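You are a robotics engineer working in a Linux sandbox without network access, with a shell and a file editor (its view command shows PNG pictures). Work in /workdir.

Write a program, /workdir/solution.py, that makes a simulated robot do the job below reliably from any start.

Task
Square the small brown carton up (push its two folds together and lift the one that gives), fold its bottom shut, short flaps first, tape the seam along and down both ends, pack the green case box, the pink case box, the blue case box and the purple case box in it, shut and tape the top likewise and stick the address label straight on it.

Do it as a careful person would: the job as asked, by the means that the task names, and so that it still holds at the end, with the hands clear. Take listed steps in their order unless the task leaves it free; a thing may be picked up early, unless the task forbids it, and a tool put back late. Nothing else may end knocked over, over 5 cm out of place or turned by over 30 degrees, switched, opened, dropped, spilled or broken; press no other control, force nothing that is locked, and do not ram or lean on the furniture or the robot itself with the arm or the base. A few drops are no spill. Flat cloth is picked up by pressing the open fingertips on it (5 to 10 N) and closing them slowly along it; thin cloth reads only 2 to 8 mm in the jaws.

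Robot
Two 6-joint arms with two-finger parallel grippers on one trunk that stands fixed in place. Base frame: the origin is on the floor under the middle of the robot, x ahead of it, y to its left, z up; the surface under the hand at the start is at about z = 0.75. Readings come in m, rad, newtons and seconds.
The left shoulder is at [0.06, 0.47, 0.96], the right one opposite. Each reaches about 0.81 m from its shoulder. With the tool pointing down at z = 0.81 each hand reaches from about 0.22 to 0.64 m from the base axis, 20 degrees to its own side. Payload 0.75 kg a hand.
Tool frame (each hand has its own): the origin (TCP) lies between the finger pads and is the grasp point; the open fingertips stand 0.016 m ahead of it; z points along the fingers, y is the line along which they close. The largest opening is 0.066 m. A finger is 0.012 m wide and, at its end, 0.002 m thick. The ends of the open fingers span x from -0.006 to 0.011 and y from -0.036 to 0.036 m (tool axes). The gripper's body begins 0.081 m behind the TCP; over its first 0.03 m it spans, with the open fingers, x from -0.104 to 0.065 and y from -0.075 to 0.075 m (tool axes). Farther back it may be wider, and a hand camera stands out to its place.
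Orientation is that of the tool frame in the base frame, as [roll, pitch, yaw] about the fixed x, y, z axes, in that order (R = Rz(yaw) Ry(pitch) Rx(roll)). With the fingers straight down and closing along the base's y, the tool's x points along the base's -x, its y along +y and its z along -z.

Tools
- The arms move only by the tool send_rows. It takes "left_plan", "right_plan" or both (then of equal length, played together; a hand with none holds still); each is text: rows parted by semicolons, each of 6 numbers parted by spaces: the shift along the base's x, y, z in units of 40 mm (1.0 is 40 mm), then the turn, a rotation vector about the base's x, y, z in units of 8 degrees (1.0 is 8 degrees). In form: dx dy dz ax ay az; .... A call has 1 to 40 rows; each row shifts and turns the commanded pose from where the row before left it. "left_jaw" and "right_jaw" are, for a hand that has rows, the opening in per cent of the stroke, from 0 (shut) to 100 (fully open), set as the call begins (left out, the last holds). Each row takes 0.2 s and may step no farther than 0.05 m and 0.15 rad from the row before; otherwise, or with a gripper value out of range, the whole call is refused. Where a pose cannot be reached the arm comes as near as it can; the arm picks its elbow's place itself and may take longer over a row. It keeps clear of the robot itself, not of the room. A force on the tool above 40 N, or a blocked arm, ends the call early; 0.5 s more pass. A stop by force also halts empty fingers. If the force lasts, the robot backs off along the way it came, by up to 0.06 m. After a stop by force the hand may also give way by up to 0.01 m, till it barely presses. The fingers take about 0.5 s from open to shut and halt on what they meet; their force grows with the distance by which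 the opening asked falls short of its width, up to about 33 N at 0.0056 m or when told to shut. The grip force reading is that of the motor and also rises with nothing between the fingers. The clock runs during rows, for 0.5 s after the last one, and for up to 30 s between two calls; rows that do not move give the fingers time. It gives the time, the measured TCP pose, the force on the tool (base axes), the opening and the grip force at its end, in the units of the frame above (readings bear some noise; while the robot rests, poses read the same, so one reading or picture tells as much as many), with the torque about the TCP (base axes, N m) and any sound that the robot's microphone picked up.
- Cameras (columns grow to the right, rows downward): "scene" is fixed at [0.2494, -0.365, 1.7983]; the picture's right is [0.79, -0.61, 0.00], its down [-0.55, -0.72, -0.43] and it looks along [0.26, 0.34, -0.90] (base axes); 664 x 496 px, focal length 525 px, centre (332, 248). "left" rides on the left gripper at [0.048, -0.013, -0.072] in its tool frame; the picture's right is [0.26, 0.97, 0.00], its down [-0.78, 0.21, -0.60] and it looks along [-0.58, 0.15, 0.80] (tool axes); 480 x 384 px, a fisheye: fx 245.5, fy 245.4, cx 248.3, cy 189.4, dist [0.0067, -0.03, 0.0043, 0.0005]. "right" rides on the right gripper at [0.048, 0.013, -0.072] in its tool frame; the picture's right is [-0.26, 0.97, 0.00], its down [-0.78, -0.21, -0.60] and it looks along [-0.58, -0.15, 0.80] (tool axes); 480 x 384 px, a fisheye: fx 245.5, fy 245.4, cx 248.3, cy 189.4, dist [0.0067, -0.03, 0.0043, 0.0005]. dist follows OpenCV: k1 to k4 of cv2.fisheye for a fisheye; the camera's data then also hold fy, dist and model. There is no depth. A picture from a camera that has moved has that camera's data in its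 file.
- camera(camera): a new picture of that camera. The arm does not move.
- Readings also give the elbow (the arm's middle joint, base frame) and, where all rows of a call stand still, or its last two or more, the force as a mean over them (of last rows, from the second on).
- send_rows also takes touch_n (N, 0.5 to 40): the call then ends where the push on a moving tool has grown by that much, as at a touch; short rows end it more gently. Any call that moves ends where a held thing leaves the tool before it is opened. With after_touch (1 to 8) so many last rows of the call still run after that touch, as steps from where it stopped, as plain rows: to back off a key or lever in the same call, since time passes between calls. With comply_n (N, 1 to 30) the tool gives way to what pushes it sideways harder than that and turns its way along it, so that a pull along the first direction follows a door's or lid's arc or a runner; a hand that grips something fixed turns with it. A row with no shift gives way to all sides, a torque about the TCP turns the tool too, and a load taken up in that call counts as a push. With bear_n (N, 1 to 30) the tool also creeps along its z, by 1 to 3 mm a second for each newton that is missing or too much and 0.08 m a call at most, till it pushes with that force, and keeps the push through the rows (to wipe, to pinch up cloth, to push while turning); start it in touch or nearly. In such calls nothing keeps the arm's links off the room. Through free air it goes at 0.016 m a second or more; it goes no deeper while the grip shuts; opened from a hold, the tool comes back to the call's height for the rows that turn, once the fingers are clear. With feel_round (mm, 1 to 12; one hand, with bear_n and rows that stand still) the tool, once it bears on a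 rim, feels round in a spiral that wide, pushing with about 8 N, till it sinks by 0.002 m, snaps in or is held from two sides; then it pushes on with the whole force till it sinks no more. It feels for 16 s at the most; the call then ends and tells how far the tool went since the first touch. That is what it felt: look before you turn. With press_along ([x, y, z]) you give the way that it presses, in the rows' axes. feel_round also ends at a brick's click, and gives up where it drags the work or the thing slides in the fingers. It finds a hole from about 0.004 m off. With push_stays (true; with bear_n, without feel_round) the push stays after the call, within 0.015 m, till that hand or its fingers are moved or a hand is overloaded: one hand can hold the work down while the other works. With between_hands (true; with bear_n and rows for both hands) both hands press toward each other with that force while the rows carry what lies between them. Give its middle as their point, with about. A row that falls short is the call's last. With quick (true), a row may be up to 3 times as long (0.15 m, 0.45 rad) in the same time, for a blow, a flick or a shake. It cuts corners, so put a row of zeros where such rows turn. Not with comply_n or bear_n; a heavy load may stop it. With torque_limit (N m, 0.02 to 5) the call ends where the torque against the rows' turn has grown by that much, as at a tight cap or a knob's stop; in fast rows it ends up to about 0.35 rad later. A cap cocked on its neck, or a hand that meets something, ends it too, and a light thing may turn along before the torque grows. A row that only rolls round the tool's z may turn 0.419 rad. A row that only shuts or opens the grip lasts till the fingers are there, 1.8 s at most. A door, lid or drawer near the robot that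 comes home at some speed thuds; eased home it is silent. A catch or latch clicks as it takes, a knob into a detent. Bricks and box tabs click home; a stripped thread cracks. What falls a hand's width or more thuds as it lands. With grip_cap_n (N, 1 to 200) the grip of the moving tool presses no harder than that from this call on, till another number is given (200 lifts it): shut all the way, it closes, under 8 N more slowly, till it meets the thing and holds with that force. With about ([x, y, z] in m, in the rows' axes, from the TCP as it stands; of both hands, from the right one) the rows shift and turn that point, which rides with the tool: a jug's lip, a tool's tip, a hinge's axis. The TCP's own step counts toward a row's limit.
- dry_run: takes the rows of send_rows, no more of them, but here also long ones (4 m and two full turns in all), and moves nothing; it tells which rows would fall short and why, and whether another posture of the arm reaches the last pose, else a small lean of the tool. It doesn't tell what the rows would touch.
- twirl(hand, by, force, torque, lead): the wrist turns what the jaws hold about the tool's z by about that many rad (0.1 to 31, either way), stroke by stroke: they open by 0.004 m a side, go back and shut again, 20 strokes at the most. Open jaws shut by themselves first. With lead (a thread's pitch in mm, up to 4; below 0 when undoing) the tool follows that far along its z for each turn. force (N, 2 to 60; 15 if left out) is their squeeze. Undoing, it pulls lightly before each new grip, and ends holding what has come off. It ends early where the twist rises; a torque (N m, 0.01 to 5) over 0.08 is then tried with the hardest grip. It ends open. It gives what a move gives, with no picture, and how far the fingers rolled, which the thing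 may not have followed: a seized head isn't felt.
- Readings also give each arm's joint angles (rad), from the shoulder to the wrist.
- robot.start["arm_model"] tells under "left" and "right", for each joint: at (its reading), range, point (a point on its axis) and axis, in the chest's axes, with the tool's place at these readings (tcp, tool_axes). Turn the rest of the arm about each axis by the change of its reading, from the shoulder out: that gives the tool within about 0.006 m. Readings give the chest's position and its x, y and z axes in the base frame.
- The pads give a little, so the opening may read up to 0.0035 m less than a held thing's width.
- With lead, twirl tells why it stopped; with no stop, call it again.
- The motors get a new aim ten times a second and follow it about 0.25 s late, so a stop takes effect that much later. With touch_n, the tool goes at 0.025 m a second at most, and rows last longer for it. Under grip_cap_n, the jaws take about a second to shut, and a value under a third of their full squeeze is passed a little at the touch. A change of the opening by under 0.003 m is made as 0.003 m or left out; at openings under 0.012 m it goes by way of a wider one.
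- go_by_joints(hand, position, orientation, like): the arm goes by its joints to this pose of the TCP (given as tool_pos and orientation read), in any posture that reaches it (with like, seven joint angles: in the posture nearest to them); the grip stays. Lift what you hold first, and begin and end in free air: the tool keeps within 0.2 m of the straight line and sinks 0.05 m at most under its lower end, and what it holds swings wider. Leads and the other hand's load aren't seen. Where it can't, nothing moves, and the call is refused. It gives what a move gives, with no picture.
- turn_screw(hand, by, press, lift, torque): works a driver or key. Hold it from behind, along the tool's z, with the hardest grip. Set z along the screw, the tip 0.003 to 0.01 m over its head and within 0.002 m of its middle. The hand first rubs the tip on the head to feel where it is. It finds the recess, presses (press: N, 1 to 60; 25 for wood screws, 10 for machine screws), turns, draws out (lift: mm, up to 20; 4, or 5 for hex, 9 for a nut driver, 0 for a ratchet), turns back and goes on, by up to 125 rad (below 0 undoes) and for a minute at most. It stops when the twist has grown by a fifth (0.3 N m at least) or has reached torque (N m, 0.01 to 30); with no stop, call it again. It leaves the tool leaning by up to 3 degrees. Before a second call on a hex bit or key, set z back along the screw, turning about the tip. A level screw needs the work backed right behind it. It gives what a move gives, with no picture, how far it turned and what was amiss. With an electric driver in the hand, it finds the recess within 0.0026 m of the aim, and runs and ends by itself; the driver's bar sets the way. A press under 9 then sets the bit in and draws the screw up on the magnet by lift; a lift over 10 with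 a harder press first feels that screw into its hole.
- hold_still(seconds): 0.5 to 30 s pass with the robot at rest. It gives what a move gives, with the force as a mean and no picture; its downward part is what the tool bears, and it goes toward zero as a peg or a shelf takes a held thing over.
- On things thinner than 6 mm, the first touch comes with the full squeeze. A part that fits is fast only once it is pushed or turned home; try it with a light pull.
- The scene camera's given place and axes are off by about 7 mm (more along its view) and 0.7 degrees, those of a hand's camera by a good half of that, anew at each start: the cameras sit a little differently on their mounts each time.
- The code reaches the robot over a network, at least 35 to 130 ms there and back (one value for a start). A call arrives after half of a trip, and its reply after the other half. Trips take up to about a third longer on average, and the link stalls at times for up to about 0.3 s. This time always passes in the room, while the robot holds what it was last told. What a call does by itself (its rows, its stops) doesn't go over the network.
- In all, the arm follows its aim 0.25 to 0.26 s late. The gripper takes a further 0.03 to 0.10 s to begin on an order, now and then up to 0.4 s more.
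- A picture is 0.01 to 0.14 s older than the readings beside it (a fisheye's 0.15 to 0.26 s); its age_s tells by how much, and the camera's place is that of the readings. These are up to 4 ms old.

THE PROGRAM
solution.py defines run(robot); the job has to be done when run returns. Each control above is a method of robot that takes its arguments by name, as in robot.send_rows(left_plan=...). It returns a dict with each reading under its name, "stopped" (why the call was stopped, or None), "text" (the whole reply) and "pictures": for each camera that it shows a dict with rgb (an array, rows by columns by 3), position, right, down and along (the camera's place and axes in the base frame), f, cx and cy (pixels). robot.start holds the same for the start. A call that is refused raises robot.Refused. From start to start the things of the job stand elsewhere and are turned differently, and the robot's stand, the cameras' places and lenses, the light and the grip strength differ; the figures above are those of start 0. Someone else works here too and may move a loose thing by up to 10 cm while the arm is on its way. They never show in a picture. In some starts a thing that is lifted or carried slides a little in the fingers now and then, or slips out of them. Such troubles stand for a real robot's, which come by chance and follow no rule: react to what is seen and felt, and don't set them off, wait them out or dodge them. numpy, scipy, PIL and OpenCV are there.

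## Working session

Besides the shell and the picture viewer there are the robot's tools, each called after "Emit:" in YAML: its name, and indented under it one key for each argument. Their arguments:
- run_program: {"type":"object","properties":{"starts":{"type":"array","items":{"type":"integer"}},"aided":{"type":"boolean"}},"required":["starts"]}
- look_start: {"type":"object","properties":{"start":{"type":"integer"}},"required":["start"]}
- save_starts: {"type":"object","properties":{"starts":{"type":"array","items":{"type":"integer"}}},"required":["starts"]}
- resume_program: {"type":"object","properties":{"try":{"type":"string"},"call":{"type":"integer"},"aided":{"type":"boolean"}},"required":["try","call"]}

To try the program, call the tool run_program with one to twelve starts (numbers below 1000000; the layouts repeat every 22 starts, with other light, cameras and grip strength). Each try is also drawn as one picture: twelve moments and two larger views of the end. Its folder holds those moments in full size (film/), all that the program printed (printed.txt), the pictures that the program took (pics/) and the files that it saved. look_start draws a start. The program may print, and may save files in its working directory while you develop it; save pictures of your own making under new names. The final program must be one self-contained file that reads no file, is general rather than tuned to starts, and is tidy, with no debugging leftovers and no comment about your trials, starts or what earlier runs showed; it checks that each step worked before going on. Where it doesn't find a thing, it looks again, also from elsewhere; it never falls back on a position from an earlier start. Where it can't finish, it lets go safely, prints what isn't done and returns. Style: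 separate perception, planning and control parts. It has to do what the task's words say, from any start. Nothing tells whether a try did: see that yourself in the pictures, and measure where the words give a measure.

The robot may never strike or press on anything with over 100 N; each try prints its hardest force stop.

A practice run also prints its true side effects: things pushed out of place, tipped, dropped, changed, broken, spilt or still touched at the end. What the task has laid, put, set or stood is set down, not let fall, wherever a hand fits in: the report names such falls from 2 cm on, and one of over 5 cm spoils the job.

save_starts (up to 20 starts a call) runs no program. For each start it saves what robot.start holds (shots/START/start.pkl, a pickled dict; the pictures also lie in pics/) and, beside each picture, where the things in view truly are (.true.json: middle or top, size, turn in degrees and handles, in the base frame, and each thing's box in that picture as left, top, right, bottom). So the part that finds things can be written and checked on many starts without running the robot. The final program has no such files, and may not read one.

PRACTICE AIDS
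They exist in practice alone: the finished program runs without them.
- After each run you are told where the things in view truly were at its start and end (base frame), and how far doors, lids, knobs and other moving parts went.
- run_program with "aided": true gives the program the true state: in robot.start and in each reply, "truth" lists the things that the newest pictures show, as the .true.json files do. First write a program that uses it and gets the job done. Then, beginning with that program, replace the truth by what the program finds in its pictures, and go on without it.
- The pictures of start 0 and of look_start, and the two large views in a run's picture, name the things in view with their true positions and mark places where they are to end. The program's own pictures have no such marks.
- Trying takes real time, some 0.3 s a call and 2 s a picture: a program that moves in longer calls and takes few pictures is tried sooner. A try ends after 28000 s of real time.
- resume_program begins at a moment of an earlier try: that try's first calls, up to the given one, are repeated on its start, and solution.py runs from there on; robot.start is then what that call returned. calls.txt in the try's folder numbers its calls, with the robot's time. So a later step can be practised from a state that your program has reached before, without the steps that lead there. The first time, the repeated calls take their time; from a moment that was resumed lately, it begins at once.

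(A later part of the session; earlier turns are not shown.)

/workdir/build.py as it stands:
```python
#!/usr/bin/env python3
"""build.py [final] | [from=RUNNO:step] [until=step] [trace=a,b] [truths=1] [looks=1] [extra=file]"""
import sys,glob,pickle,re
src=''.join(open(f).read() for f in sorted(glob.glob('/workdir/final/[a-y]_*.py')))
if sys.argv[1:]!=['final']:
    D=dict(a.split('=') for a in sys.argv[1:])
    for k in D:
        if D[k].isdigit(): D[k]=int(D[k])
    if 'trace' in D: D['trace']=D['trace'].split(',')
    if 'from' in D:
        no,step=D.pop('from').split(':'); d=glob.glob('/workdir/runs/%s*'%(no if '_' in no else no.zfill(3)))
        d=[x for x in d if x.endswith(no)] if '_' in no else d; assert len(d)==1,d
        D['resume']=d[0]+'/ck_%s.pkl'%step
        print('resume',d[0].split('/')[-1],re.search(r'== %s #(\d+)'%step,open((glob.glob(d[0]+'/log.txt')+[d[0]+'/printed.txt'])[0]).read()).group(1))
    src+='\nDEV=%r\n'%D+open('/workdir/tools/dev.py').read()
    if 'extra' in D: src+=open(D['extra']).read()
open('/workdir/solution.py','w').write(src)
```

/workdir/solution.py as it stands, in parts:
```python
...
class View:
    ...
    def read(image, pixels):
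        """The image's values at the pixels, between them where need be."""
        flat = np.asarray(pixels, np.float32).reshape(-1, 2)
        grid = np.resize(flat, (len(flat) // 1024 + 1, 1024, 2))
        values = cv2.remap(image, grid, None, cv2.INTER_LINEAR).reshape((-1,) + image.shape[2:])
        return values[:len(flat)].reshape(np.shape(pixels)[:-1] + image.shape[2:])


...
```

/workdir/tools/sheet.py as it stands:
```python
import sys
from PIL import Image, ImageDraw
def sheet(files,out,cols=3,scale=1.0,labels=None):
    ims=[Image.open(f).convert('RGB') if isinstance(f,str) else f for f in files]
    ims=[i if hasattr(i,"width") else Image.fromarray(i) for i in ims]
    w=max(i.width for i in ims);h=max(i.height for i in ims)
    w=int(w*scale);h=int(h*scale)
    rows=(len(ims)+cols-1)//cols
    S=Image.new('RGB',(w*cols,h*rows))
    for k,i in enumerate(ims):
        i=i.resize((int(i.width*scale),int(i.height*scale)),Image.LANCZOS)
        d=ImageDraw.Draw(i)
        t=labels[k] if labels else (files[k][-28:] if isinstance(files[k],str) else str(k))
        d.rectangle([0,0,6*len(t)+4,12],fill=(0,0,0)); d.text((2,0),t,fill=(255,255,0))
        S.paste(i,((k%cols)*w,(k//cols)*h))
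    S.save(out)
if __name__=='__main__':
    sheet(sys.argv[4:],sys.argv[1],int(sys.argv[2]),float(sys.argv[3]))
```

```bash
cd /workdir; cat tools/mock_hooks.py; cat exp/drop.py
```

```text
import sys
class _Mock:
    class Refused(Exception): pass
    def __init__(s,start):
        s.start=start; s.q={h:np.delete(np.array(start[h+'_joint angles']),2) for h in HANDS}; s.cmd={h:fk(h,s.q[h]) for h in HANDS}; s.gap=dict.fromkeys(HANDS,WIDE); s.held=dict.fromkeys(HANDS,0); s.t=0; s.job=None; s.worst={}
    def reply(s):
        r={'stopped':None,'text':'','heard':'rip','time_s':s.t}
        for h in HANDS: r.update({h+'_joint angles':np.insert(s.q[h],2,0),h+'_finger_gap':s.gap[h],h+'_contact_force':[0,0,0]})
        return r
    def note(s,key,c,lim):
        if c<lim:
            f=sys._getframe(); names=[]
            while f: names.append(f); f=f.f_back
            f=[f for f in names if isinstance(f.f_locals.get('self'),(Skill,Scout))][0]
            k='%s:%d %s'%(f.f_code.co_name,f.f_lineno,key); s.worst[k]=min(s.worst.get(k,9),c)
    def send_rows(s,**a):
        rows={h:np.array([[float(x) for x in r.split()] for r in a[h+'_plan'].split(';')]) for h in HANDS if h+'_plan' in a}
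        assert len({len(r) for r in rows.values()})==1; b=s.job.body; w=s.job.world
        for h in rows:
            assert np.linalg.norm(rows[h][:,:3],axis=1).max()*.04<=.05 and np.linalg.norm(rows[h][:,3:],axis=1).max()*math.radians(8)<=.15
            if h+'_jaw' in a:
                g=a[h+'_jaw']/100*WIDE; p,R=fk(h,s.q[h])
                if g>=s.held[h]: s.held[h]=0
                if g<s.gap[h] and not s.held[h]:
                    for n,wd in [(c,.054) for c in COLOURS]+[('gun',.0216)]:
                        if n in w and g<wd<s.gap[h] and w.shape(n).distance(p[None])[0]<.021: s.held[h]=wd
                s.gap[h]=max(g,s.held[h])
        for k in range(len(rows[h])):
            for h in rows:
                r=rows[h][k]; s.cmd[h]=(s.cmd[h][0]+r[:3]*.04,turn(r[3:]*math.radians(8))@s.cmd[h][1]); q=nearest(h,s.cmd[h],s.q[h])
                assert q is not None and np.abs(q-s.q[h]).max()<1,'jump %s %s'%(s.q[h],q)
                s.q[h]=q
            s.t+=.2
            if k%2==0:
                for h in rows:
                    balls=arm_balls(h,s.q[h],b.arms[h].balls(s.gap[h])); o=OTHER[h]
                    s.note(h[0]+' arms',gaps(balls,arm_balls(o,s.q[o],b.arms[o].balls(s.gap[o]))).min(),.004)
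                    if b.arms[h].load is not None and b.arms[h].load.name in COLOURS and (w['carton'][4] or w['carton'][10]<45): s.high=max(getattr(s,'high',0),compose(s.cmd[h],b.arms[h].load.pose)[0][2]-.769)
                    s.note(h[0]+' furniture',(FURNITURE.distance(balls[:,:3])-balls[:,3]).min(),.004)
                    s.note(h[0]+' wall',(balls[:,1]-balls[:,3]).min()-w.wall,.004)
                    s.note(h[0]+' reach',.6-stretch(h,s.cmd[h]),.015); s.note(h[0]+' q5',abs(s.q[h][4])/1e3,.00012)
                    for n in w.things:
                        if n!='carton' and not (n in COLOURS+('gun',) and w.shape(n).distance(s.cmd[h][0][None])[0]<.03): s.note(h[0]+' '+n,(w.shape(n).distance(balls[:,:3])-balls[:,3]).min(),.002)
        s.t+=.5; return s.reply()
    def go_by_joints(s,hand,position,orientation,like):
        s.cmd[hand]=(np.array(position),Rotation.from_euler('xyz',orientation).as_matrix()); s.q[hand]=nearest(hand,s.cmd[hand],np.delete(like,2)); s.t+=1.5; return s.reply()
    def hold_still(s,seconds): s.t+=seconds; return s.reply()
def mock(start,N):
    SAG[:]=0; PLAY[:]=0; PLAY_UNDER_LOAD[:]=0; STIFFNESS[:]=1e9; m=_Mock(start)
    if 'gun' not in N: c=Carton(N['carton']); N['gun']=np.array([.62,corners(c.shape)[:,1].min()-.165,GUN_HEIGHT,5,0,0])
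    def look(self,camera,sought=None):
        for n in self.lying:
            if n not in self.world: self.world.expect(n,N[n],np.ones(len(N[n])))
        if not self.surveyed: self.world.wall=self.world['gun'][1]-WALL_BEYOND_GUN
        return dict.fromkeys(self.world.things,True)
    Scout.look=look; World.unsure=lambda s,h:0
    init=Job.__init__
    def init2(self,robot): init(self,robot); m.job=self
    Job.__init__=init2
    if 'mock_more' in globals(): mock_more(m)
    job=run(m)
    sys.stderr.write('%.0f '%(m.high*1e3))
    print('t%.0f n%d'%(m.t,job.body.robot.n),'; '.join('%s %.1f'%(k,v*1e3) for k,v in m.worst.items()))
def mock_more(m):
    Skill.check_load=lambda self,*a:True
    Skill.confirm=lambda self:None
    globals()['print']=lambda *a:a[0]=='tape' or _print(*a)
    globals()['tape_on']=lambda *a:1
    globals()['print']=lambda *a:a[0].startswith('The job') or _print(*a)
    World.recognise=lambda s,v,states,sp:(0,states[0]); Body.view=lambda s,c:None
    globals()['label_on_feeder']=lambda *a:False; globals()['fit_held']=lambda v,s,pose,*a:pose
# lets a box go over / in the carton: DEV drop=<colour>:<index of pose>
_li=Boxes._lower_inside
def _drop(self,poses):
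    c,k=DEV['drop'].split(':'); k=int(k)
    if self.arms['left'].load.name!=c or DEV.get('done'): return _li(self,poses)
    DEV['done']=1
    self.body.move(left=poses[:k+1]) if k>=0 else self.body.move(left=shifted(poses[0],self.carton.middle*[1,1,0]-compose(poses[0],self.arms['left'].load.pose)[0]*[1,1,0]))
    self.body.move(jaws={'left':WIDE},rest=0.6); self.body.move(jaws={'left':0},rest=1.2)
Boxes._lower_inside=_drop
```

```bash
cd /workdir; sed -i 's/World.recognise=lambda s,v,states,sp:(0,states\[0\])/World.recognise=lambda s,v,states,sp:(0,states)/' tools/mock_hooks.py; time python3 tools/mock2.py 0-7 2>&1 | tail -20; ./build.py final; python3 -c "import ast;ast.parse(open('solution.py').read())"; wc solution.py; ls runs/105_start17 | head -30; head -c 1500 runs/105_start17/calls.txt; ls runs/105_start17/pics | head -5
```

```text
120 120 181 120 121 84 126 119  0 (27s)  long_flaps:2256 r reach -2.4; long_flaps:2258 r reach 2.6; take:2550 l feeder -1.8; take:2553 l feeder -20.0
 1 (34s)  pack:1849 l reach 14.1
 5 (24s)  put:1738 l green -1.3
  2754  16866 141772 solution.py
calls.txt
ck_blue.pkl
ck_bottom_fork.pkl
ck_bottom_inspect.pkl
ck_bottom_long.pkl
ck_bottom_short.pkl
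ck_bottom_tape.pkl
ck_clear_blue.pkl
ck_clear_blue2.pkl
ck_clear_blue3.pkl
ck_clear_blue4.pkl
ck_clear_blue5.pkl
ck_clear_green.pkl
ck_clear_pink.pkl
ck_clear_purple.pkl
ck_flat.pkl
ck_flip.pkl
ck_green.pkl
ck_gun.pkl
ck_gun2.pkl
ck_gun_back.pkl
ck_gun_back2.pkl
ck_label.pkl
ck_label_inspect.pkl
ck_peel.pkl
ck_pink.pkl
ck_purple.pkl
ck_purple2.pkl
ck_slide_to_bottom_tape.pkl
ck_slide_to_flip.pkl
1 1.3 s go_by_joints
2 5.0 s send_rows
3 5.8 s go_by_joints
4 8.8 s send_rows
5 8.9 s camera
6 14.8 s send_rows
7 15.8 s send_rows
8 15.8 s camera
9 17.9 s send_rows
10 18.9 s send_rows
11 19.0 s camera
12 21.5 s send_rows
13 22.5 s send_rows
14 22.6 s camera
15 24.9 s send_rows
16 25.9 s send_rows
17 26.0 s camera
18 29.2 s send_rows
19 30.2 s send_rows
20 30.3 s camera
21 34.6 s send_rows
22 36.6 s send_rows
23 37.6 s send_rows
24 37.7 s camera
25 40.9 s send_rows
26 41.9 s send_rows
27 42.0 s camera
28 44.3 s send_rows
29 45.3 s send_rows
30 45.4 s camera
31 47.8 s send_rows
32 48.8 s send_rows
33 48.9 s camera
34 52.5 s send_rows
35 53.5 s send_rows
36 53.6 s camera
37 56.4 s send_rows
38 56.5 s camera
39 57.1 s camera
40 62.0 s send_rows
41 62.8 s send_rows
42 62.9 s camera
43 63.5 s camera
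44 65.2 s send_rows
45 65.3 s camera
46 67.4 s send_rows
47 69.8 s send_rows
48 72.0 s send_rows
49 77.6 s send_rows
50 79.2 s send_rows
51 80.0 s send_rows
52 81.0 s send_rows
53 82.4 s send_rows
54 84.2 s send_rows
55 84.3 s camera
56 84.8 s camera
57 88.7 s send_rows
58 88.8 s camera
59 89.1 s camera
60 90.8 s send_rows
61 91.6 s send_rows
62 91.7 s camera
63 93.6 s send_rows
64 96.4 s send_rows
65 98.6 s send_rows
66 103.0 s send_rows
67 104.6 s send_rows
68 105.6 s send_rows
69 107.0 s send_rows
70 108.8 s send_rows
71 108.9 s camera
72 109.5 s camera
73 112.5 s send_rows
74 112.5 s camera
75 117.7 s send_rows
76 118.9 s send_rows
77 120.3 s send_rows
78 121.7 s send_rows
79 124.000_left.json
000_left.png
000_right.json
000_right.png
000_scene.json
real	2m1.720s
user	3m53.611s
sys	0m0.168s
```

Emit:
run_program:
  starts: [44,47,50,53,56,59]

```text
start 44: the program ran to its end; ended at 1694 s after 861 calls; force stops 0; side effects: none; picture: runs/109_start44/film.png
truly, at the start (base frame, m): small brown carton middle [0.498, -0.056, 0.752], turned -92.0 degrees; green case box middle [0.535, 0.256, 0.769], turned -120.0 degrees; small brown carton inside top [0.453, -0.054, 0.838], turned -92.0 degrees; pink case box middle [0.374, 0.186, 0.769], turned 5.0 degrees; blue case box middle [0.501, 0.141, 0.769], turned 14.0 degrees; purple case box middle [0.69, -0.155, 0.769], turned 26.0 degrees; address label middle [0.655, 0.1, 0.825], turned -76.0 degrees; small brown carton front bottom flap middle [0.404, -0.052, 0.752], turned to 0.0 degrees (shut 90.0, open 0.0); small brown carton left bottom flap middle [0.41, -0.017, 0.759], turned to 0.0 degrees (shut 90.0, open 0.0); small brown carton back bottom flap middle [0.397, -0.222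, 0.762], turned to 0.0 degrees (shut 90.0, open 0.0); small brown carton left wall middle [0.5, -0.021, 0.759], turned to 2.0 degrees (shut 90.0, open 0.0); small brown carton back wall middle [0.491, -0.225, 0.762], turned to 178.0 degrees (shut 90.0, open 0.0); small brown carton left top flap middle [0.589, -0.024, 0.759], turned to 0.0 degrees (shut 90.0, open 0.0); small brown carton front top flap middle [0.592, -0.06, 0.752], turned to 0.0 degrees (shut 90.0, open 0.0); small brown carton back top flap middle [0.585, -0.229, 0.762], turned to 0.0 degrees (shut 90.0, open 0.0); label feeder middle [0.68, 0.106, 0.787], turned -76.0 degrees
truly, at the end (base frame, m): small brown carton middle [0.483, -0.082, 0.802], turned -35.0 degrees; address label middle [0.41, -0.192, 0.855], turned -126.0 degrees
truly, parts that move: small brown carton front bottom flap turns from 90 (shut) to 0 (open) degrees: 0 at the start, 0 to 90.3 on the way, 90 at the end; small brown carton left bottom flap turns from 90 (shut) to 0 (open) degrees: 0 at the start, 0 to 134.9 on the way, 89.7 at the end; small brown carton back bottom flap turns from 90 (shut) to 0 (open) degrees: 0 at the start, -4.3 to 90.3 on the way, 90 at the end; small brown carton left wall turns from 90 (shut) to 0 (open) degrees: 2 at the start, 2 to 135 on the way, 87.8 at the end; small brown carton back wall turns from 90 (shut) to 0 (open) degrees: 178 at the start, 45 to 178 on the way, 92.2 at the end; small brown carton left top flap turns from 90 (shut) to 0 (open) degrees: 0 at the start, -0.2 to 126.4 on the way, 90 at the end; small brown carton front top flap turns from 90 (shut) to 0 (open) degrees: 0 at the start, -0.3 to 90.3 on the way, 90.2 at the end; small brown carton back top flap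 turns from 90 (shut) to 0 (open) degrees: 0 at the start, 0 to 90.3 on the way, 90.3 at the end
Trouble at "clear blue": stopped in row 6 (left hand): the held thing left the tool; the commanded pose is now the measured one
Trouble at "purple": stopped in row 6 (left hand): the held thing left the tool; the commanded pose is now the measured one
The job is done.

start 47: the program ran to its end; ended at 1751 s after 924 calls; force stops 0; side effects: none; picture: runs/109_start47/film.png
truly, at the start (base frame, m): small brown carton middle [0.437, -0.069, 0.752], turned -93.0 degrees; green case box middle [0.385, 0.203, 0.769], turned 4.0 degrees; small brown carton inside top [0.392, -0.066, 0.838], turned -93.0 degrees; pink case box middle [0.504, 0.169, 0.769], turned -90.0 degrees; blue case box middle [0.62, 0.096, 0.769], turned 49.0 degrees; purple case box middle [0.657, -0.25, 0.769], turned 134.0 degrees; address label middle [0.652, 0.243, 0.825], turned -73.0 degrees; small brown carton left bottom flap middle [0.349, -0.029, 0.759], turned to 0.0 degrees (shut 90.0, open 0.0); small brown carton front bottom flap middle [0.343, -0.064, 0.752], turned to 0.0 degrees (shut 90.0, open 0.0); small brown carton left wall middle [0.439, -0.034, 0.759], turned to 2.0 degrees (shut 90.0, open 0.0); small brown carton back bottom flap middle [0.334, -0.234, 0.762], turned to 0.0 degrees (shut 90.0, open 0.0); small brown carton back wall middle [0.428, -0.238, 0.762], turned to 178.0 degrees (shut 90.0, open 0.0); small brown carton left top flap middle [0.529, -0.038, 0.759], turned to 0.0 degrees (shut 90.0, open 0.0); small brown carton front top flap middle [0.531, -0.074, 0.752], turned to 0.0 degrees (shut 90.0, open 0.0); small brown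 carton back top flap middle [0.522, -0.243, 0.762], turned to 0.0 degrees (shut 90.0, open 0.0)
truly, at the end (base frame, m): small brown carton middle [0.491, 0.049, 0.802], turned -91.0 degrees; green case box middle [0.437, -0.018, 0.776], turned 89.0 degrees; small brown carton inside top [0.404, 0.05, 0.758], turned -91.0 degrees; pink case box middle [0.358, -0.015, 0.776], turned -91.0 degrees; blue case box middle [0.334, 0.44, 0.769], turned -10.0 degrees; purple case box middle [0.406, 0.559, 0.769], turned -151.0 degrees; address label middle [0.652, 0.243, 0.825], turned -73.0 degrees; small brown carton left top flap middle [0.406, 0.169, 0.892], turned to -0.0 degrees (shut 90.0, open 0.0)
truly, parts that move: small brown carton left bottom flap turns from 90 (shut) to 0 (open) degrees: 0 at the start, 0 to 136.5 on the way, 89.9 at the end; small brown carton front bottom flap turns from 90 (shut) to 0 (open) degrees: 0 at the start, 0 to 90.3 on the way, 90.1 at the end; small brown carton left wall turns from 90 (shut) to 0 (open) degrees: 2 at the start, 2 to 135 on the way, 87.7 at the end; small brown carton back bottom flap turns from 90 (shut) to 0 (open) degrees: 0 at the start, -2.2 to 90.3 on the way, 90.2 at the end; small brown carton back wall turns from 90 (shut) to 0 (open) degrees: 178 at the start, 45 to 178 on the way, 92.3 at the end; small brown carton left top flap turns from 90 (shut) to 0 (open) degrees: 0 at the start, 0 to 0 on the way, -0 at the end; small brown carton front top flap turns from 90 (shut) to 0 (open) degrees: 0 at the start, -0.8 to 1.4 on the way, -0.8 at the end; small brown carton back top flap turns from 90 (shut) to 0 (open) degrees: 0 at the start, -1.2 to 2.3 on the way, -1.2 at the end
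Trouble at "blue": stopped in row 5 (left hand): the held thing left the tool; the commanded pose is now the measured one
Trouble at "blue": the blue box was not gripped
Trouble at "blue": the blue box was not gripped
Trouble at "blue": the blue box was not gripped
Trouble at "blue": the blue box was not gripped
Trouble at "blue": the blue box was not gripped
Trouble at "blue": the blue box was not gripped
Trouble at "blue": the blue box was not gripped
Trouble at "blue": the left hand finds no way into the carton
Trouble at "blue": the blue box was not gripped
Not done: shutting and taping the top, packing the blue box, packing the purple box, sticking the label on straight

start 50: the program ran to its end; ended at 1566 s after 798 calls; force stops 0; side effects: none; picture: runs/109_start50/film.png
truly, at the start (base frame, m): green case box middle [0.347, 0.157, 0.769], turned 0.0 degrees; small brown carton inside top [0.435, -0.035, 0.838], turned -90.0 degrees; pink case box middle [0.393, 0.293, 0.769], turned 163.0 degrees; blue case box middle [0.502, 0.21, 0.769], turned -87.0 degrees; purple case box middle [0.699, -0.167, 0.769], turned 71.0 degrees; address label middle [0.625, 0.21, 0.825], turned -90.0 degrees; small brown carton front bottom flap middle [0.386, -0.035, 0.752], turned to 0.0 degrees (shut 90.0, open 0.0); small brown carton left bottom flap middle [0.39, 0.0, 0.759], turned to 0.0 degrees (shut 90.0, open 0.0); small brown carton back bottom flap middle [0.386, -0.205, 0.762], turned to 0.0 degrees (shut 90.0, open 0.0); small brown carton left wall middle [0.48, 0.0, 0.759], turned to 2.0 degrees (shut 90.0, open 0.0); small brown carton back wall middle [0.48, -0.205, 0.762], turned to 178.0 degrees (shut 90.0, open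 0.0); small brown carton left top flap middle [0.57, 0.0, 0.759], turned to 0.0 degrees (shut 90.0, open 0.0); small brown carton front top flap middle [0.574, -0.035, 0.752], turned to 0.0 degrees (shut 90.0, open 0.0); small brown carton back top flap middle [0.574, -0.205, 0.762], turned to 0.0 degrees (shut 90.0, open 0.0); label feeder middle [0.651, 0.21, 0.787], turned -90.0 degrees
truly, at the end (base frame, m): small brown carton middle [0.479, -0.088, 0.802], turned -36.0 degrees; address label middle [0.406, -0.191, 0.855], turned -126.0 degrees
truly, parts that move: small brown carton front bottom flap turns from 90 (shut) to 0 (open) degrees: 0 at the start, 0 to 90.3 on the way, 90 at the end; small brown carton left bottom flap turns from 90 (shut) to 0 (open) degrees: 0 at the start, 0 to 135.7 on the way, 89.7 at the end; small brown carton back bottom flap turns from 90 (shut) to 0 (open) degrees: 0 at the start, -3.3 to 90.3 on the way, 90 at the end; small brown carton left wall turns from 90 (shut) to 0 (open) degrees: 2 at the start, 2 to 135 on the way, 87.8 at the end; small brown carton back wall turns from 90 (shut) to 0 (open) degrees: 178 at the start, 45 to 178 on the way, 92.2 at the end; small brown carton left top flap turns from 90 (shut) to 0 (open) degrees: 0 at the start, 0 to 122.8 on the way, 90 at the end; small brown carton front top flap turns from 90 (shut) to 0 (open) degrees: 0 at the start, -0.1 to 90.3 on the way, 90.2 at the end; small brown carton back top flap turns from 90 (shut) to 0 (open) degrees: 0 at the start, 0 to 90.3 on the way, 90.2 at the end
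Trouble at "clear purple": the right arm cannot follow its way
The job is done.

start 53: the program ran to its end; ended at 1566 s after 810 calls; force stops 0; side effects: none; picture: runs/109_start53/film.png
truly, at the start (base frame, m): small brown carton middle [0.424, -0.052, 0.752], turned -92.0 degrees; green case box middle [0.452, 0.158, 0.769], turned 160.0 degrees; small brown carton inside top [0.38, -0.051, 0.838], turned -92.0 degrees; pink case box middle [0.32, 0.205, 0.769], turned -113.0 degrees; blue case box middle [0.462, 0.27, 0.769], turned -177.0 degrees; purple case box middle [0.609, -0.24, 0.769], turned -79.0 degrees; address label middle [0.644, 0.19, 0.825], turned -59.0 degrees; label feeder middle [0.666, 0.203, 0.787], turned -59.0 degrees; small brown carton left bottom flap middle [0.336, -0.014, 0.759], turned to 0.0 degrees (shut 90.0, open 0.0); small brown carton front bottom flap middle [0.33, -0.049, 0.752], turned to 0.0 degrees (shut 90.0, open 0.0); small brown carton back bottom flap middle [0.324, -0.218, 0.762], turned to 0.0 degrees (shut 90.0, open 0.0); small brown carton left wall middle [0.425, -0.017, 0.759], turned to 2.0 degrees (shut 90.0, open 0.0); small brown carton back wall middle [0.417, -0.222, 0.762], turned to 178.0 degrees (shut 90.0, open 0.0); small brown carton left top flap middle [0.515, -0.021, 0.759], turned to 0.0 degrees (shut 90.0, open 0.0); small brown carton front top flap middle [0.518, -0.056, 0.752], turned to 0.0 degrees (shut 90.0, open 0.0); small brown carton back top flap middle [0.511, -0.226, 0.762], turned to 0.0 degrees (shut 90.0, open 0.0)
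truly, at the end (base frame, m): small brown carton middle [0.488, -0.079, 0.802], turned -35.0 degrees; address label middle [0.415, -0.185, 0.855], turned -125.0 degrees; red tape gun middle [0.443, -0.457, 0.779], turned 6.0 degrees
truly, parts that move: small brown carton left bottom flap turns from 90 (shut) to 0 (open) degrees: 0 at the start, 0 to 135.6 on the way, 89.7 at the end; small brown carton front bottom flap turns from 90 (shut) to 0 (open) degrees: 0 at the start, 0 to 90.3 on the way, 90 at the end; small brown carton back bottom flap turns from 90 (shut) to 0 (open) degrees: 0 at the start, -4.6 to 90.3 on the way, 90 at the end; small brown carton left wall turns from 90 (shut) to 0 (open) degrees: 2 at the start, 2 to 135 on the way, 87.8 at the end; small brown carton back wall turns from 90 (shut) to 0 (open) degrees: 178 at the start, 45 to 178 on the way, 92.2 at the end; small brown carton left top flap turns from 90 (shut) to 0 (open) degrees: 0 at the start, 0 to 127.9 on the way, 90 at the end; small brown carton front top flap turns from 90 (shut) to 0 (open) degrees: 0 at the start, -0.3 to 90.3 on the way, 90.2 at the end; small brown carton back top flap turns from 90 (shut) to 0 (open) degrees: 0 at the start, -0.3 to 90.3 on the way, 90.3 at the end
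Trouble at "clear pink": stopped in row 6 (left hand): the held thing left the tool; the commanded pose is now the measured one
The job is done.

start 56: the program ran to its end; ended at 1789 s after 902 calls; force stops 0; side effects: none; picture: runs/109_start56/film.png
truly, at the start (base frame, m): small brown carton middle [0.468, -0.053, 0.752], turned -100.0 degrees; green case box middle [0.321, 0.163, 0.769], turned 154.0 degrees; small brown carton inside top [0.424, -0.045, 0.838], turned -100.0 degrees; pink case box middle [0.347, 0.341, 0.769], turned 16.0 degrees; blue case box middle [0.507, 0.17, 0.769], turned -122.0 degrees; purple case box middle [0.644, -0.156, 0.769], turned 162.0 degrees; address label middle [0.654, 0.166, 0.825], turned -104.0 degrees; small brown carton front bottom flap middle [0.375, -0.036, 0.752], turned to 0.0 degrees (shut 90.0, open 0.0); small brown carton left bottom flap middle [0.385, -0.003, 0.759], turned to 0.0 degrees (shut 90.0, open 0.0); small brown carton left wall middle [0.474, -0.018, 0.759], turned to 2.0 degrees (shut 90.0, open 0.0); small brown carton back bottom flap middle [0.345, -0.204, 0.762], turned to 0.0 degrees (shut 90.0, open 0.0); small brown carton back wall middle [0.438, -0.22, 0.762], turned to 178.0 degrees (shut 90.0, open 0.0); small brown carton left top flap middle [0.562, -0.034, 0.759], turned to 0.0 degrees (shut 90.0, open 0.0); small brown carton front top flap middle [0.56, -0.07, 0.752], turned to 0.0 degrees (shut 90.0, open 0.0); small brown carton back top flap middle [0.53, -0.237, 0.762], turned to 0.0 degrees (shut 90.0, open 0.0); label feeder middle [0.679, 0.159, 0.787], turned -104.0 degrees
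truly, at the end (base frame, m): small brown carton middle [0.486, -0.082, 0.802], turned -35.0 degrees; address label middle [0.416, -0.19, 0.855], turned -125.0 degrees; red tape gun middle [0.444, -0.446, 0.779], turned 6.0 degrees
truly, parts that move: small brown carton front bottom flap turns from 90 (shut) to 0 (open) degrees: 0 at the start, 0 to 90.3 on the way, 90 at the end; small brown carton left bottom flap turns from 90 (shut) to 0 (open) degrees: 0 at the start, 0 to 136 on the way, 89.7 at the end; small brown carton left wall turns from 90 (shut) to 0 (open) degrees: 2 at the start, 2 to 135 on the way, 87.8 at the end; small brown carton back bottom flap turns from 90 (shut) to 0 (open) degrees: 0 at the start, -3.6 to 90.3 on the way, 90 at the end; small brown carton back wall turns from 90 (shut) to 0 (open) degrees: 178 at the start, 45 to 178 on the way, 92.2 at the end; small brown carton left top flap turns from 90 (shut) to 0 (open) degrees: 0 at the start, 0 to 127.3 on the way, 90 at the end; small brown carton front top flap turns from 90 (shut) to 0 (open) degrees: 0 at the start, -0.4 to 90.3 on the way, 90.2 at the end; small brown carton back top flap turns from 90 (shut) to 0 (open) degrees: 0 at the start, 0 to 90.3 on the way, 90.3 at the end
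Trouble at "bottom long": stopped in row 19 (right hand): the arm was blocked; the commanded pose is now the measured one
Trouble at "bottom long": the right hand has no room for the next move
Trouble at "bottom long": the right hand has no room for the next move
Trouble at "bottom long": the right hand has no room for the next move
Trouble at "bottom long": the right hand has no room for the next move
Trouble at "bottom long": the right hand has no room for the next move
Trouble at "bottom long": the right hand has no room for the next move
The job is done.

start 59: the program ran to its end; ended at 957 s after 445 calls; force stops 0; side effects: none; picture: runs/109_start59/film.png
truly, at the start (base frame, m): small brown carton middle [0.411, -0.038, 0.752], turned -85.0 degrees; green case box middle [0.324, 0.158, 0.769], turned -41.0 degrees; small brown carton inside top [0.367, -0.042, 0.838], turned -85.0 degrees; pink case box middle [0.325, 0.305, 0.769], turned 165.0 degrees; blue case box middle [0.479, 0.199, 0.769], turned -59.0 degrees; purple case box middle [0.632, -0.219, 0.769], turned -74.0 degrees; address label middle [0.647, 0.124, 0.825], turned -58.0 degrees; small brown carton left bottom flap middle [0.318, -0.01, 0.759], turned to 0.0 degrees (shut 90.0, open 0.0); small brown carton front bottom flap middle [0.318, -0.046, 0.752], turned to 0.0 degrees (shut 90.0, open 0.0); small brown carton left wall middle [0.408, -0.003, 0.759], turned to 2.0 degrees (shut 90.0, open 0.0); small brown carton back bottom flap middle [0.332, -0.215, 0.762], turned to 0.0 degrees (shut 90.0, open 0.0); small brown carton back wall middle [0.426, -0.207, 0.762], turned to 178.0 degrees (shut 90.0, open 0.0); small brown carton left top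 flap middle [0.498, 0.005, 0.759], turned to 0.0 degrees (shut 90.0, open 0.0); small brown carton front top flap middle [0.505, -0.029, 0.752], turned to 0.0 degrees (shut 90.0, open 0.0); small brown carton back top flap middle [0.519, -0.199, 0.762], turned to 0.0 degrees (shut 90.0, open 0.0); label feeder middle [0.669, 0.137, 0.787], turned -58.0 degrees
truly, at the end (base frame, m): small brown carton middle [0.322, -0.1, 0.886], turned -89.0 degrees; green case box middle [0.465, 0.559, 0.769], turned 12.0 degrees; small brown carton inside top [0.408, -0.098, 0.931], turned -89.0 degrees; pink case box middle [0.389, 0.439, 0.769], turned 176.0 degrees; blue case box middle [0.532, 0.438, 0.769], turned -3.0 degrees; purple case box middle [0.325, 0.558, 0.769], turned 34.0 degrees; address label middle [0.647, 0.124, 0.825], turned -58.0 degrees; small brown carton right wall middle [0.411, -0.221, 0.886], turned to 89.5 degrees (shut 90.0, open 0.0); small brown carton right bottom flap middle [0.41, -0.177, 0.937], turned to 85.4 degrees (shut 90.0, open 0.0); red tape gun middle [0.449, -0.453, 0.779], turned 5.0 degrees; small brown carton front bottom flap middle [0.347, -0.099, 0.972], turned to 36.1 degrees (shut 90.0, open 0.0)
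truly, parts that move: small brown carton left bottom flap turns from 90 (shut) to 0 (open) degrees: 0 at the start, 0 to 136.6 on the way, 86.6 at the end; small brown carton front bottom flap turns from 90 (shut) to 0 (open) degrees: 0 at the start, 0 to 64.5 on the way, 36.1 at the end; small brown carton left wall turns from 90 (shut) to 0 (open) degrees: 2 at the start, 2 to 135 on the way, 89.5 at the end; small brown carton back bottom flap turns from 90 (shut) to 0 (open) degrees: 0 at the start, -5.5 to 1.6 on the way, -0.8 at the end; small brown carton back wall turns from 90 (shut) to 0 (open) degrees: 178 at the start, 45 to 178 on the way, 90.5 at the end; small brown carton left top flap turns from 90 (shut) to 0 (open) degrees: 0 at the start, 0 to 0.3 on the way, 0.2 at the end; small brown carton front top flap turns from 90 (shut) to 0 (open) degrees: 0 at the start, -0.3 to 1.4 on the way, -0.3 at the end; small brown carton back top flap turns from 90 (shut) to 0 (open) degrees: 0 at the start, 0 to 2.3 on the way, 2.1 at the end
Trouble at "square": the carton has not come out as it should
Trouble at "bottom long": the right hand has no room for the next move
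Trouble at "bottom long": the right hand has no room for the next move
Trouble at "bottom long": the right hand has no room for the next move
Trouble at "bottom long": the right hand has no room for the next move
Trouble at "bottom long": the right hand has no room for the next move
Trouble at "bottom long": the right hand has no room for the next move
Trouble at "bottom long": the right hand has no room for the next move
Trouble at "bottom long": the right hand has no room for the next move
Trouble at "bottom long": the right hand has no room for the next move
Trouble at "bottom long": the right hand has no room for the next move
Not done: shutting and taping the bottom, shutting and taping the top, packing the green box, packing the pink box, packing the blue box, packing the purple box, sticking the label on straight
```

```bash
cd /workdir; cp solution.py /tmp/final_109.py; cat tools/pc.py tools/F.py; ls runs/109_start47 runs/109_start47/film; tail -5 runs/109_start47/calls.txt; grep -n -v -E "^[0-9]+ [0-9.]+ s (send_rows|camera|go_by_joints|hold_still)$" runs/109_start47/calls.txt | head; ls runs/109_start47/pics | tail -5; ls runs/109_start47/pics/*.png | wc -l; grep -c camera runs/109_start47/calls.txt
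```

```text
"""pc.py RUN cols scale call... : pictures nearest to those call numbers -> view/a.png"""
import sys,glob,os,cv2,numpy as np
d=glob.glob('/workdir/runs/%s*'%sys.argv[1])[0]; cols=int(sys.argv[2]); sc=float(sys.argv[3])
cam=[int(l.split()[0]) for l in open(d+'/calls.txt') if l.split()[0].isdigit() and 'camera' in l]
pics=sorted([f for f in glob.glob(d+'/pics/*.png') if not os.path.basename(f).startswith('000')],key=lambda f:int(os.path.basename(f).split('_')[0]))
cam=cam[-len(pics):]; ims=[]
for n in sys.argv[4:]:
    k=int(np.argmin(np.abs(np.array(cam)-int(n)))); im=cv2.resize(cv2.imread(pics[k]),None,fx=sc,fy=sc,interpolation=cv2.INTER_AREA if sc<1 else cv2.INTER_CUBIC); cv2.putText(im,str(cam[k]),(4,14),0,.5,(0,0,255),1); ims.append(im)
h=max(i.shape[0] for i in ims); w=max(i.shape[1] for i in ims); ims=[np.pad(i,((0,h-i.shape[0]),(0,w-i.shape[1]),(0,0))) for i in ims]
ims+=[ims[0]*0]*(-len(ims)%cols); cv2.imwrite('/workdir/view/a.png',np.vstack([np.hstack(ims[i:i+cols]) for i in range(0,len(ims),cols)]))
import sys,json,pickle,glob,os,time
sys.path.insert(0,'/workdir/tools')
for f in sorted(glob.glob('/workdir/final/[a-y]_*.py')): exec(compile(open(f).read(),f,'exec'))
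from PIL import Image
from sheet import sheet
np.set_printoptions(precision=4,suppress=True,linewidth=170)
def loadpic(path):
    d=json.load(open(path[:-4]+'.json')); d['rgb']=np.asarray(Image.open(path).convert('RGB')); return d
def truth(s):
    T={}
    for k in (s%22,s%22+22,s):
      for c in ['scene','left','right']:
        f=f'/workdir/shots/{k}/pics/000_{c}.true.json'
        if os.path.exists(f):
          for t in json.load(open(f))['things']: T[t['name']]=t
    return T
def true_numbers(T):
    o={}; t=T['small brown carton inside']; c=np.array(t['top'])+rz(t['yaw']+90)@[0.045,-0.085,0]; o['carton']=np.array([c[0],c[1],0,t['yaw']+90,-90,-88]+[0]*8)
    for c in COLOURS:
        t=T.get(c+' case box')
        if t: o[c]=np.array([*t['centre'],t['yaw'],0,0,.054])
    t=T.get('address label')
    if t: o['feeder']=np.array([*(np.array(t['centre'])+rz(t['yaw']+90)@[.026,0,0])[:2],TABLE,t['yaw']+90,0,0])
    t=T.get('red tape gun')
    if t: o['gun']=np.array([*(np.array(t['centre'])+rz(t['yaw'])@[.1415,-.0505,0]),t['yaw'],0,0])
    return o
def overlay(view,shape,fix=None,scale=2,img=None,sp=0.006):
    fix=view.fix if fix is None else fix
    if img is None: img=cv2.resize(view.rgb,None,fx=scale,fy=scale,interpolation=cv2.INTER_CUBIC)
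    e=Edges(view,shape,fix,sp); uv=(view.project(e.points(shape),fix)+0.5)*scale-0.5
    for p,o in zip(uv,e.outline): cv2.circle(img,tuple(np.round(p*8).astype(int)),9,(255,0,0) if o else (0,255,255),-1,cv2.LINE_AA,3)
    return img
def whole(w): return Shape.joined([w.shape(n) for n in w.things])
def errs(w,N):
    return ' '.join('%s(%s)'%(n[:3],'-' if n not in w else '?' if n not in N else '%.0f %.0f %.1f'%(*(w[n]-N[n])[:2]*1e3,wrap(w[n][3]-N[n][3],180 if n in COLOURS else 360))) for n in BUILD)
def lookat(run,n):
    d=glob.glob('/workdir/runs/%s*'%run)[0]; W,given,fix,cam,rd=pickle.load(open('%s/look%03d.pkl'%(d,n),'rb')); w=World(); w.__dict__=W
    best=None
    for f in glob.glob(d+'/pics/*%s.json'%cam):
        k=int(os.path.basename(f)[:3]); 
        im=cv2.imread(f[:-5]+'.png'); e=np.abs(im[::4,::4].astype(int)-cv2.imread('%s/look%03d.jpg'%(d,n))[::4,::4]).mean()
        if best is None or e<best[0]: best=(e,f)
    return w,w.view(cam,loadpic(best[1][:-5]+'.png'),rd.get(cam)),rd
runs/109_start47:
calls.txt
film
film.png
pics
printed.txt
solution.py

runs/109_start47/film:
00_0s.png
01_322s.png
02_705s.png
03_954s.png
04_1143s.png
05_1242s.png
06_1320s.png
07_1439s.png
08_1559s.png
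09_1640s.png
10_1695s.png
11_1751s.png
920 1742.6 s camera
921 1745.4 s send_rows
922 1746.4 s send_rows
923 1746.7 s camera
924 1750.5 s send_rows
954_scene.png
957_left.json
957_left.png
960_left.json
960_left.png
219
216
```

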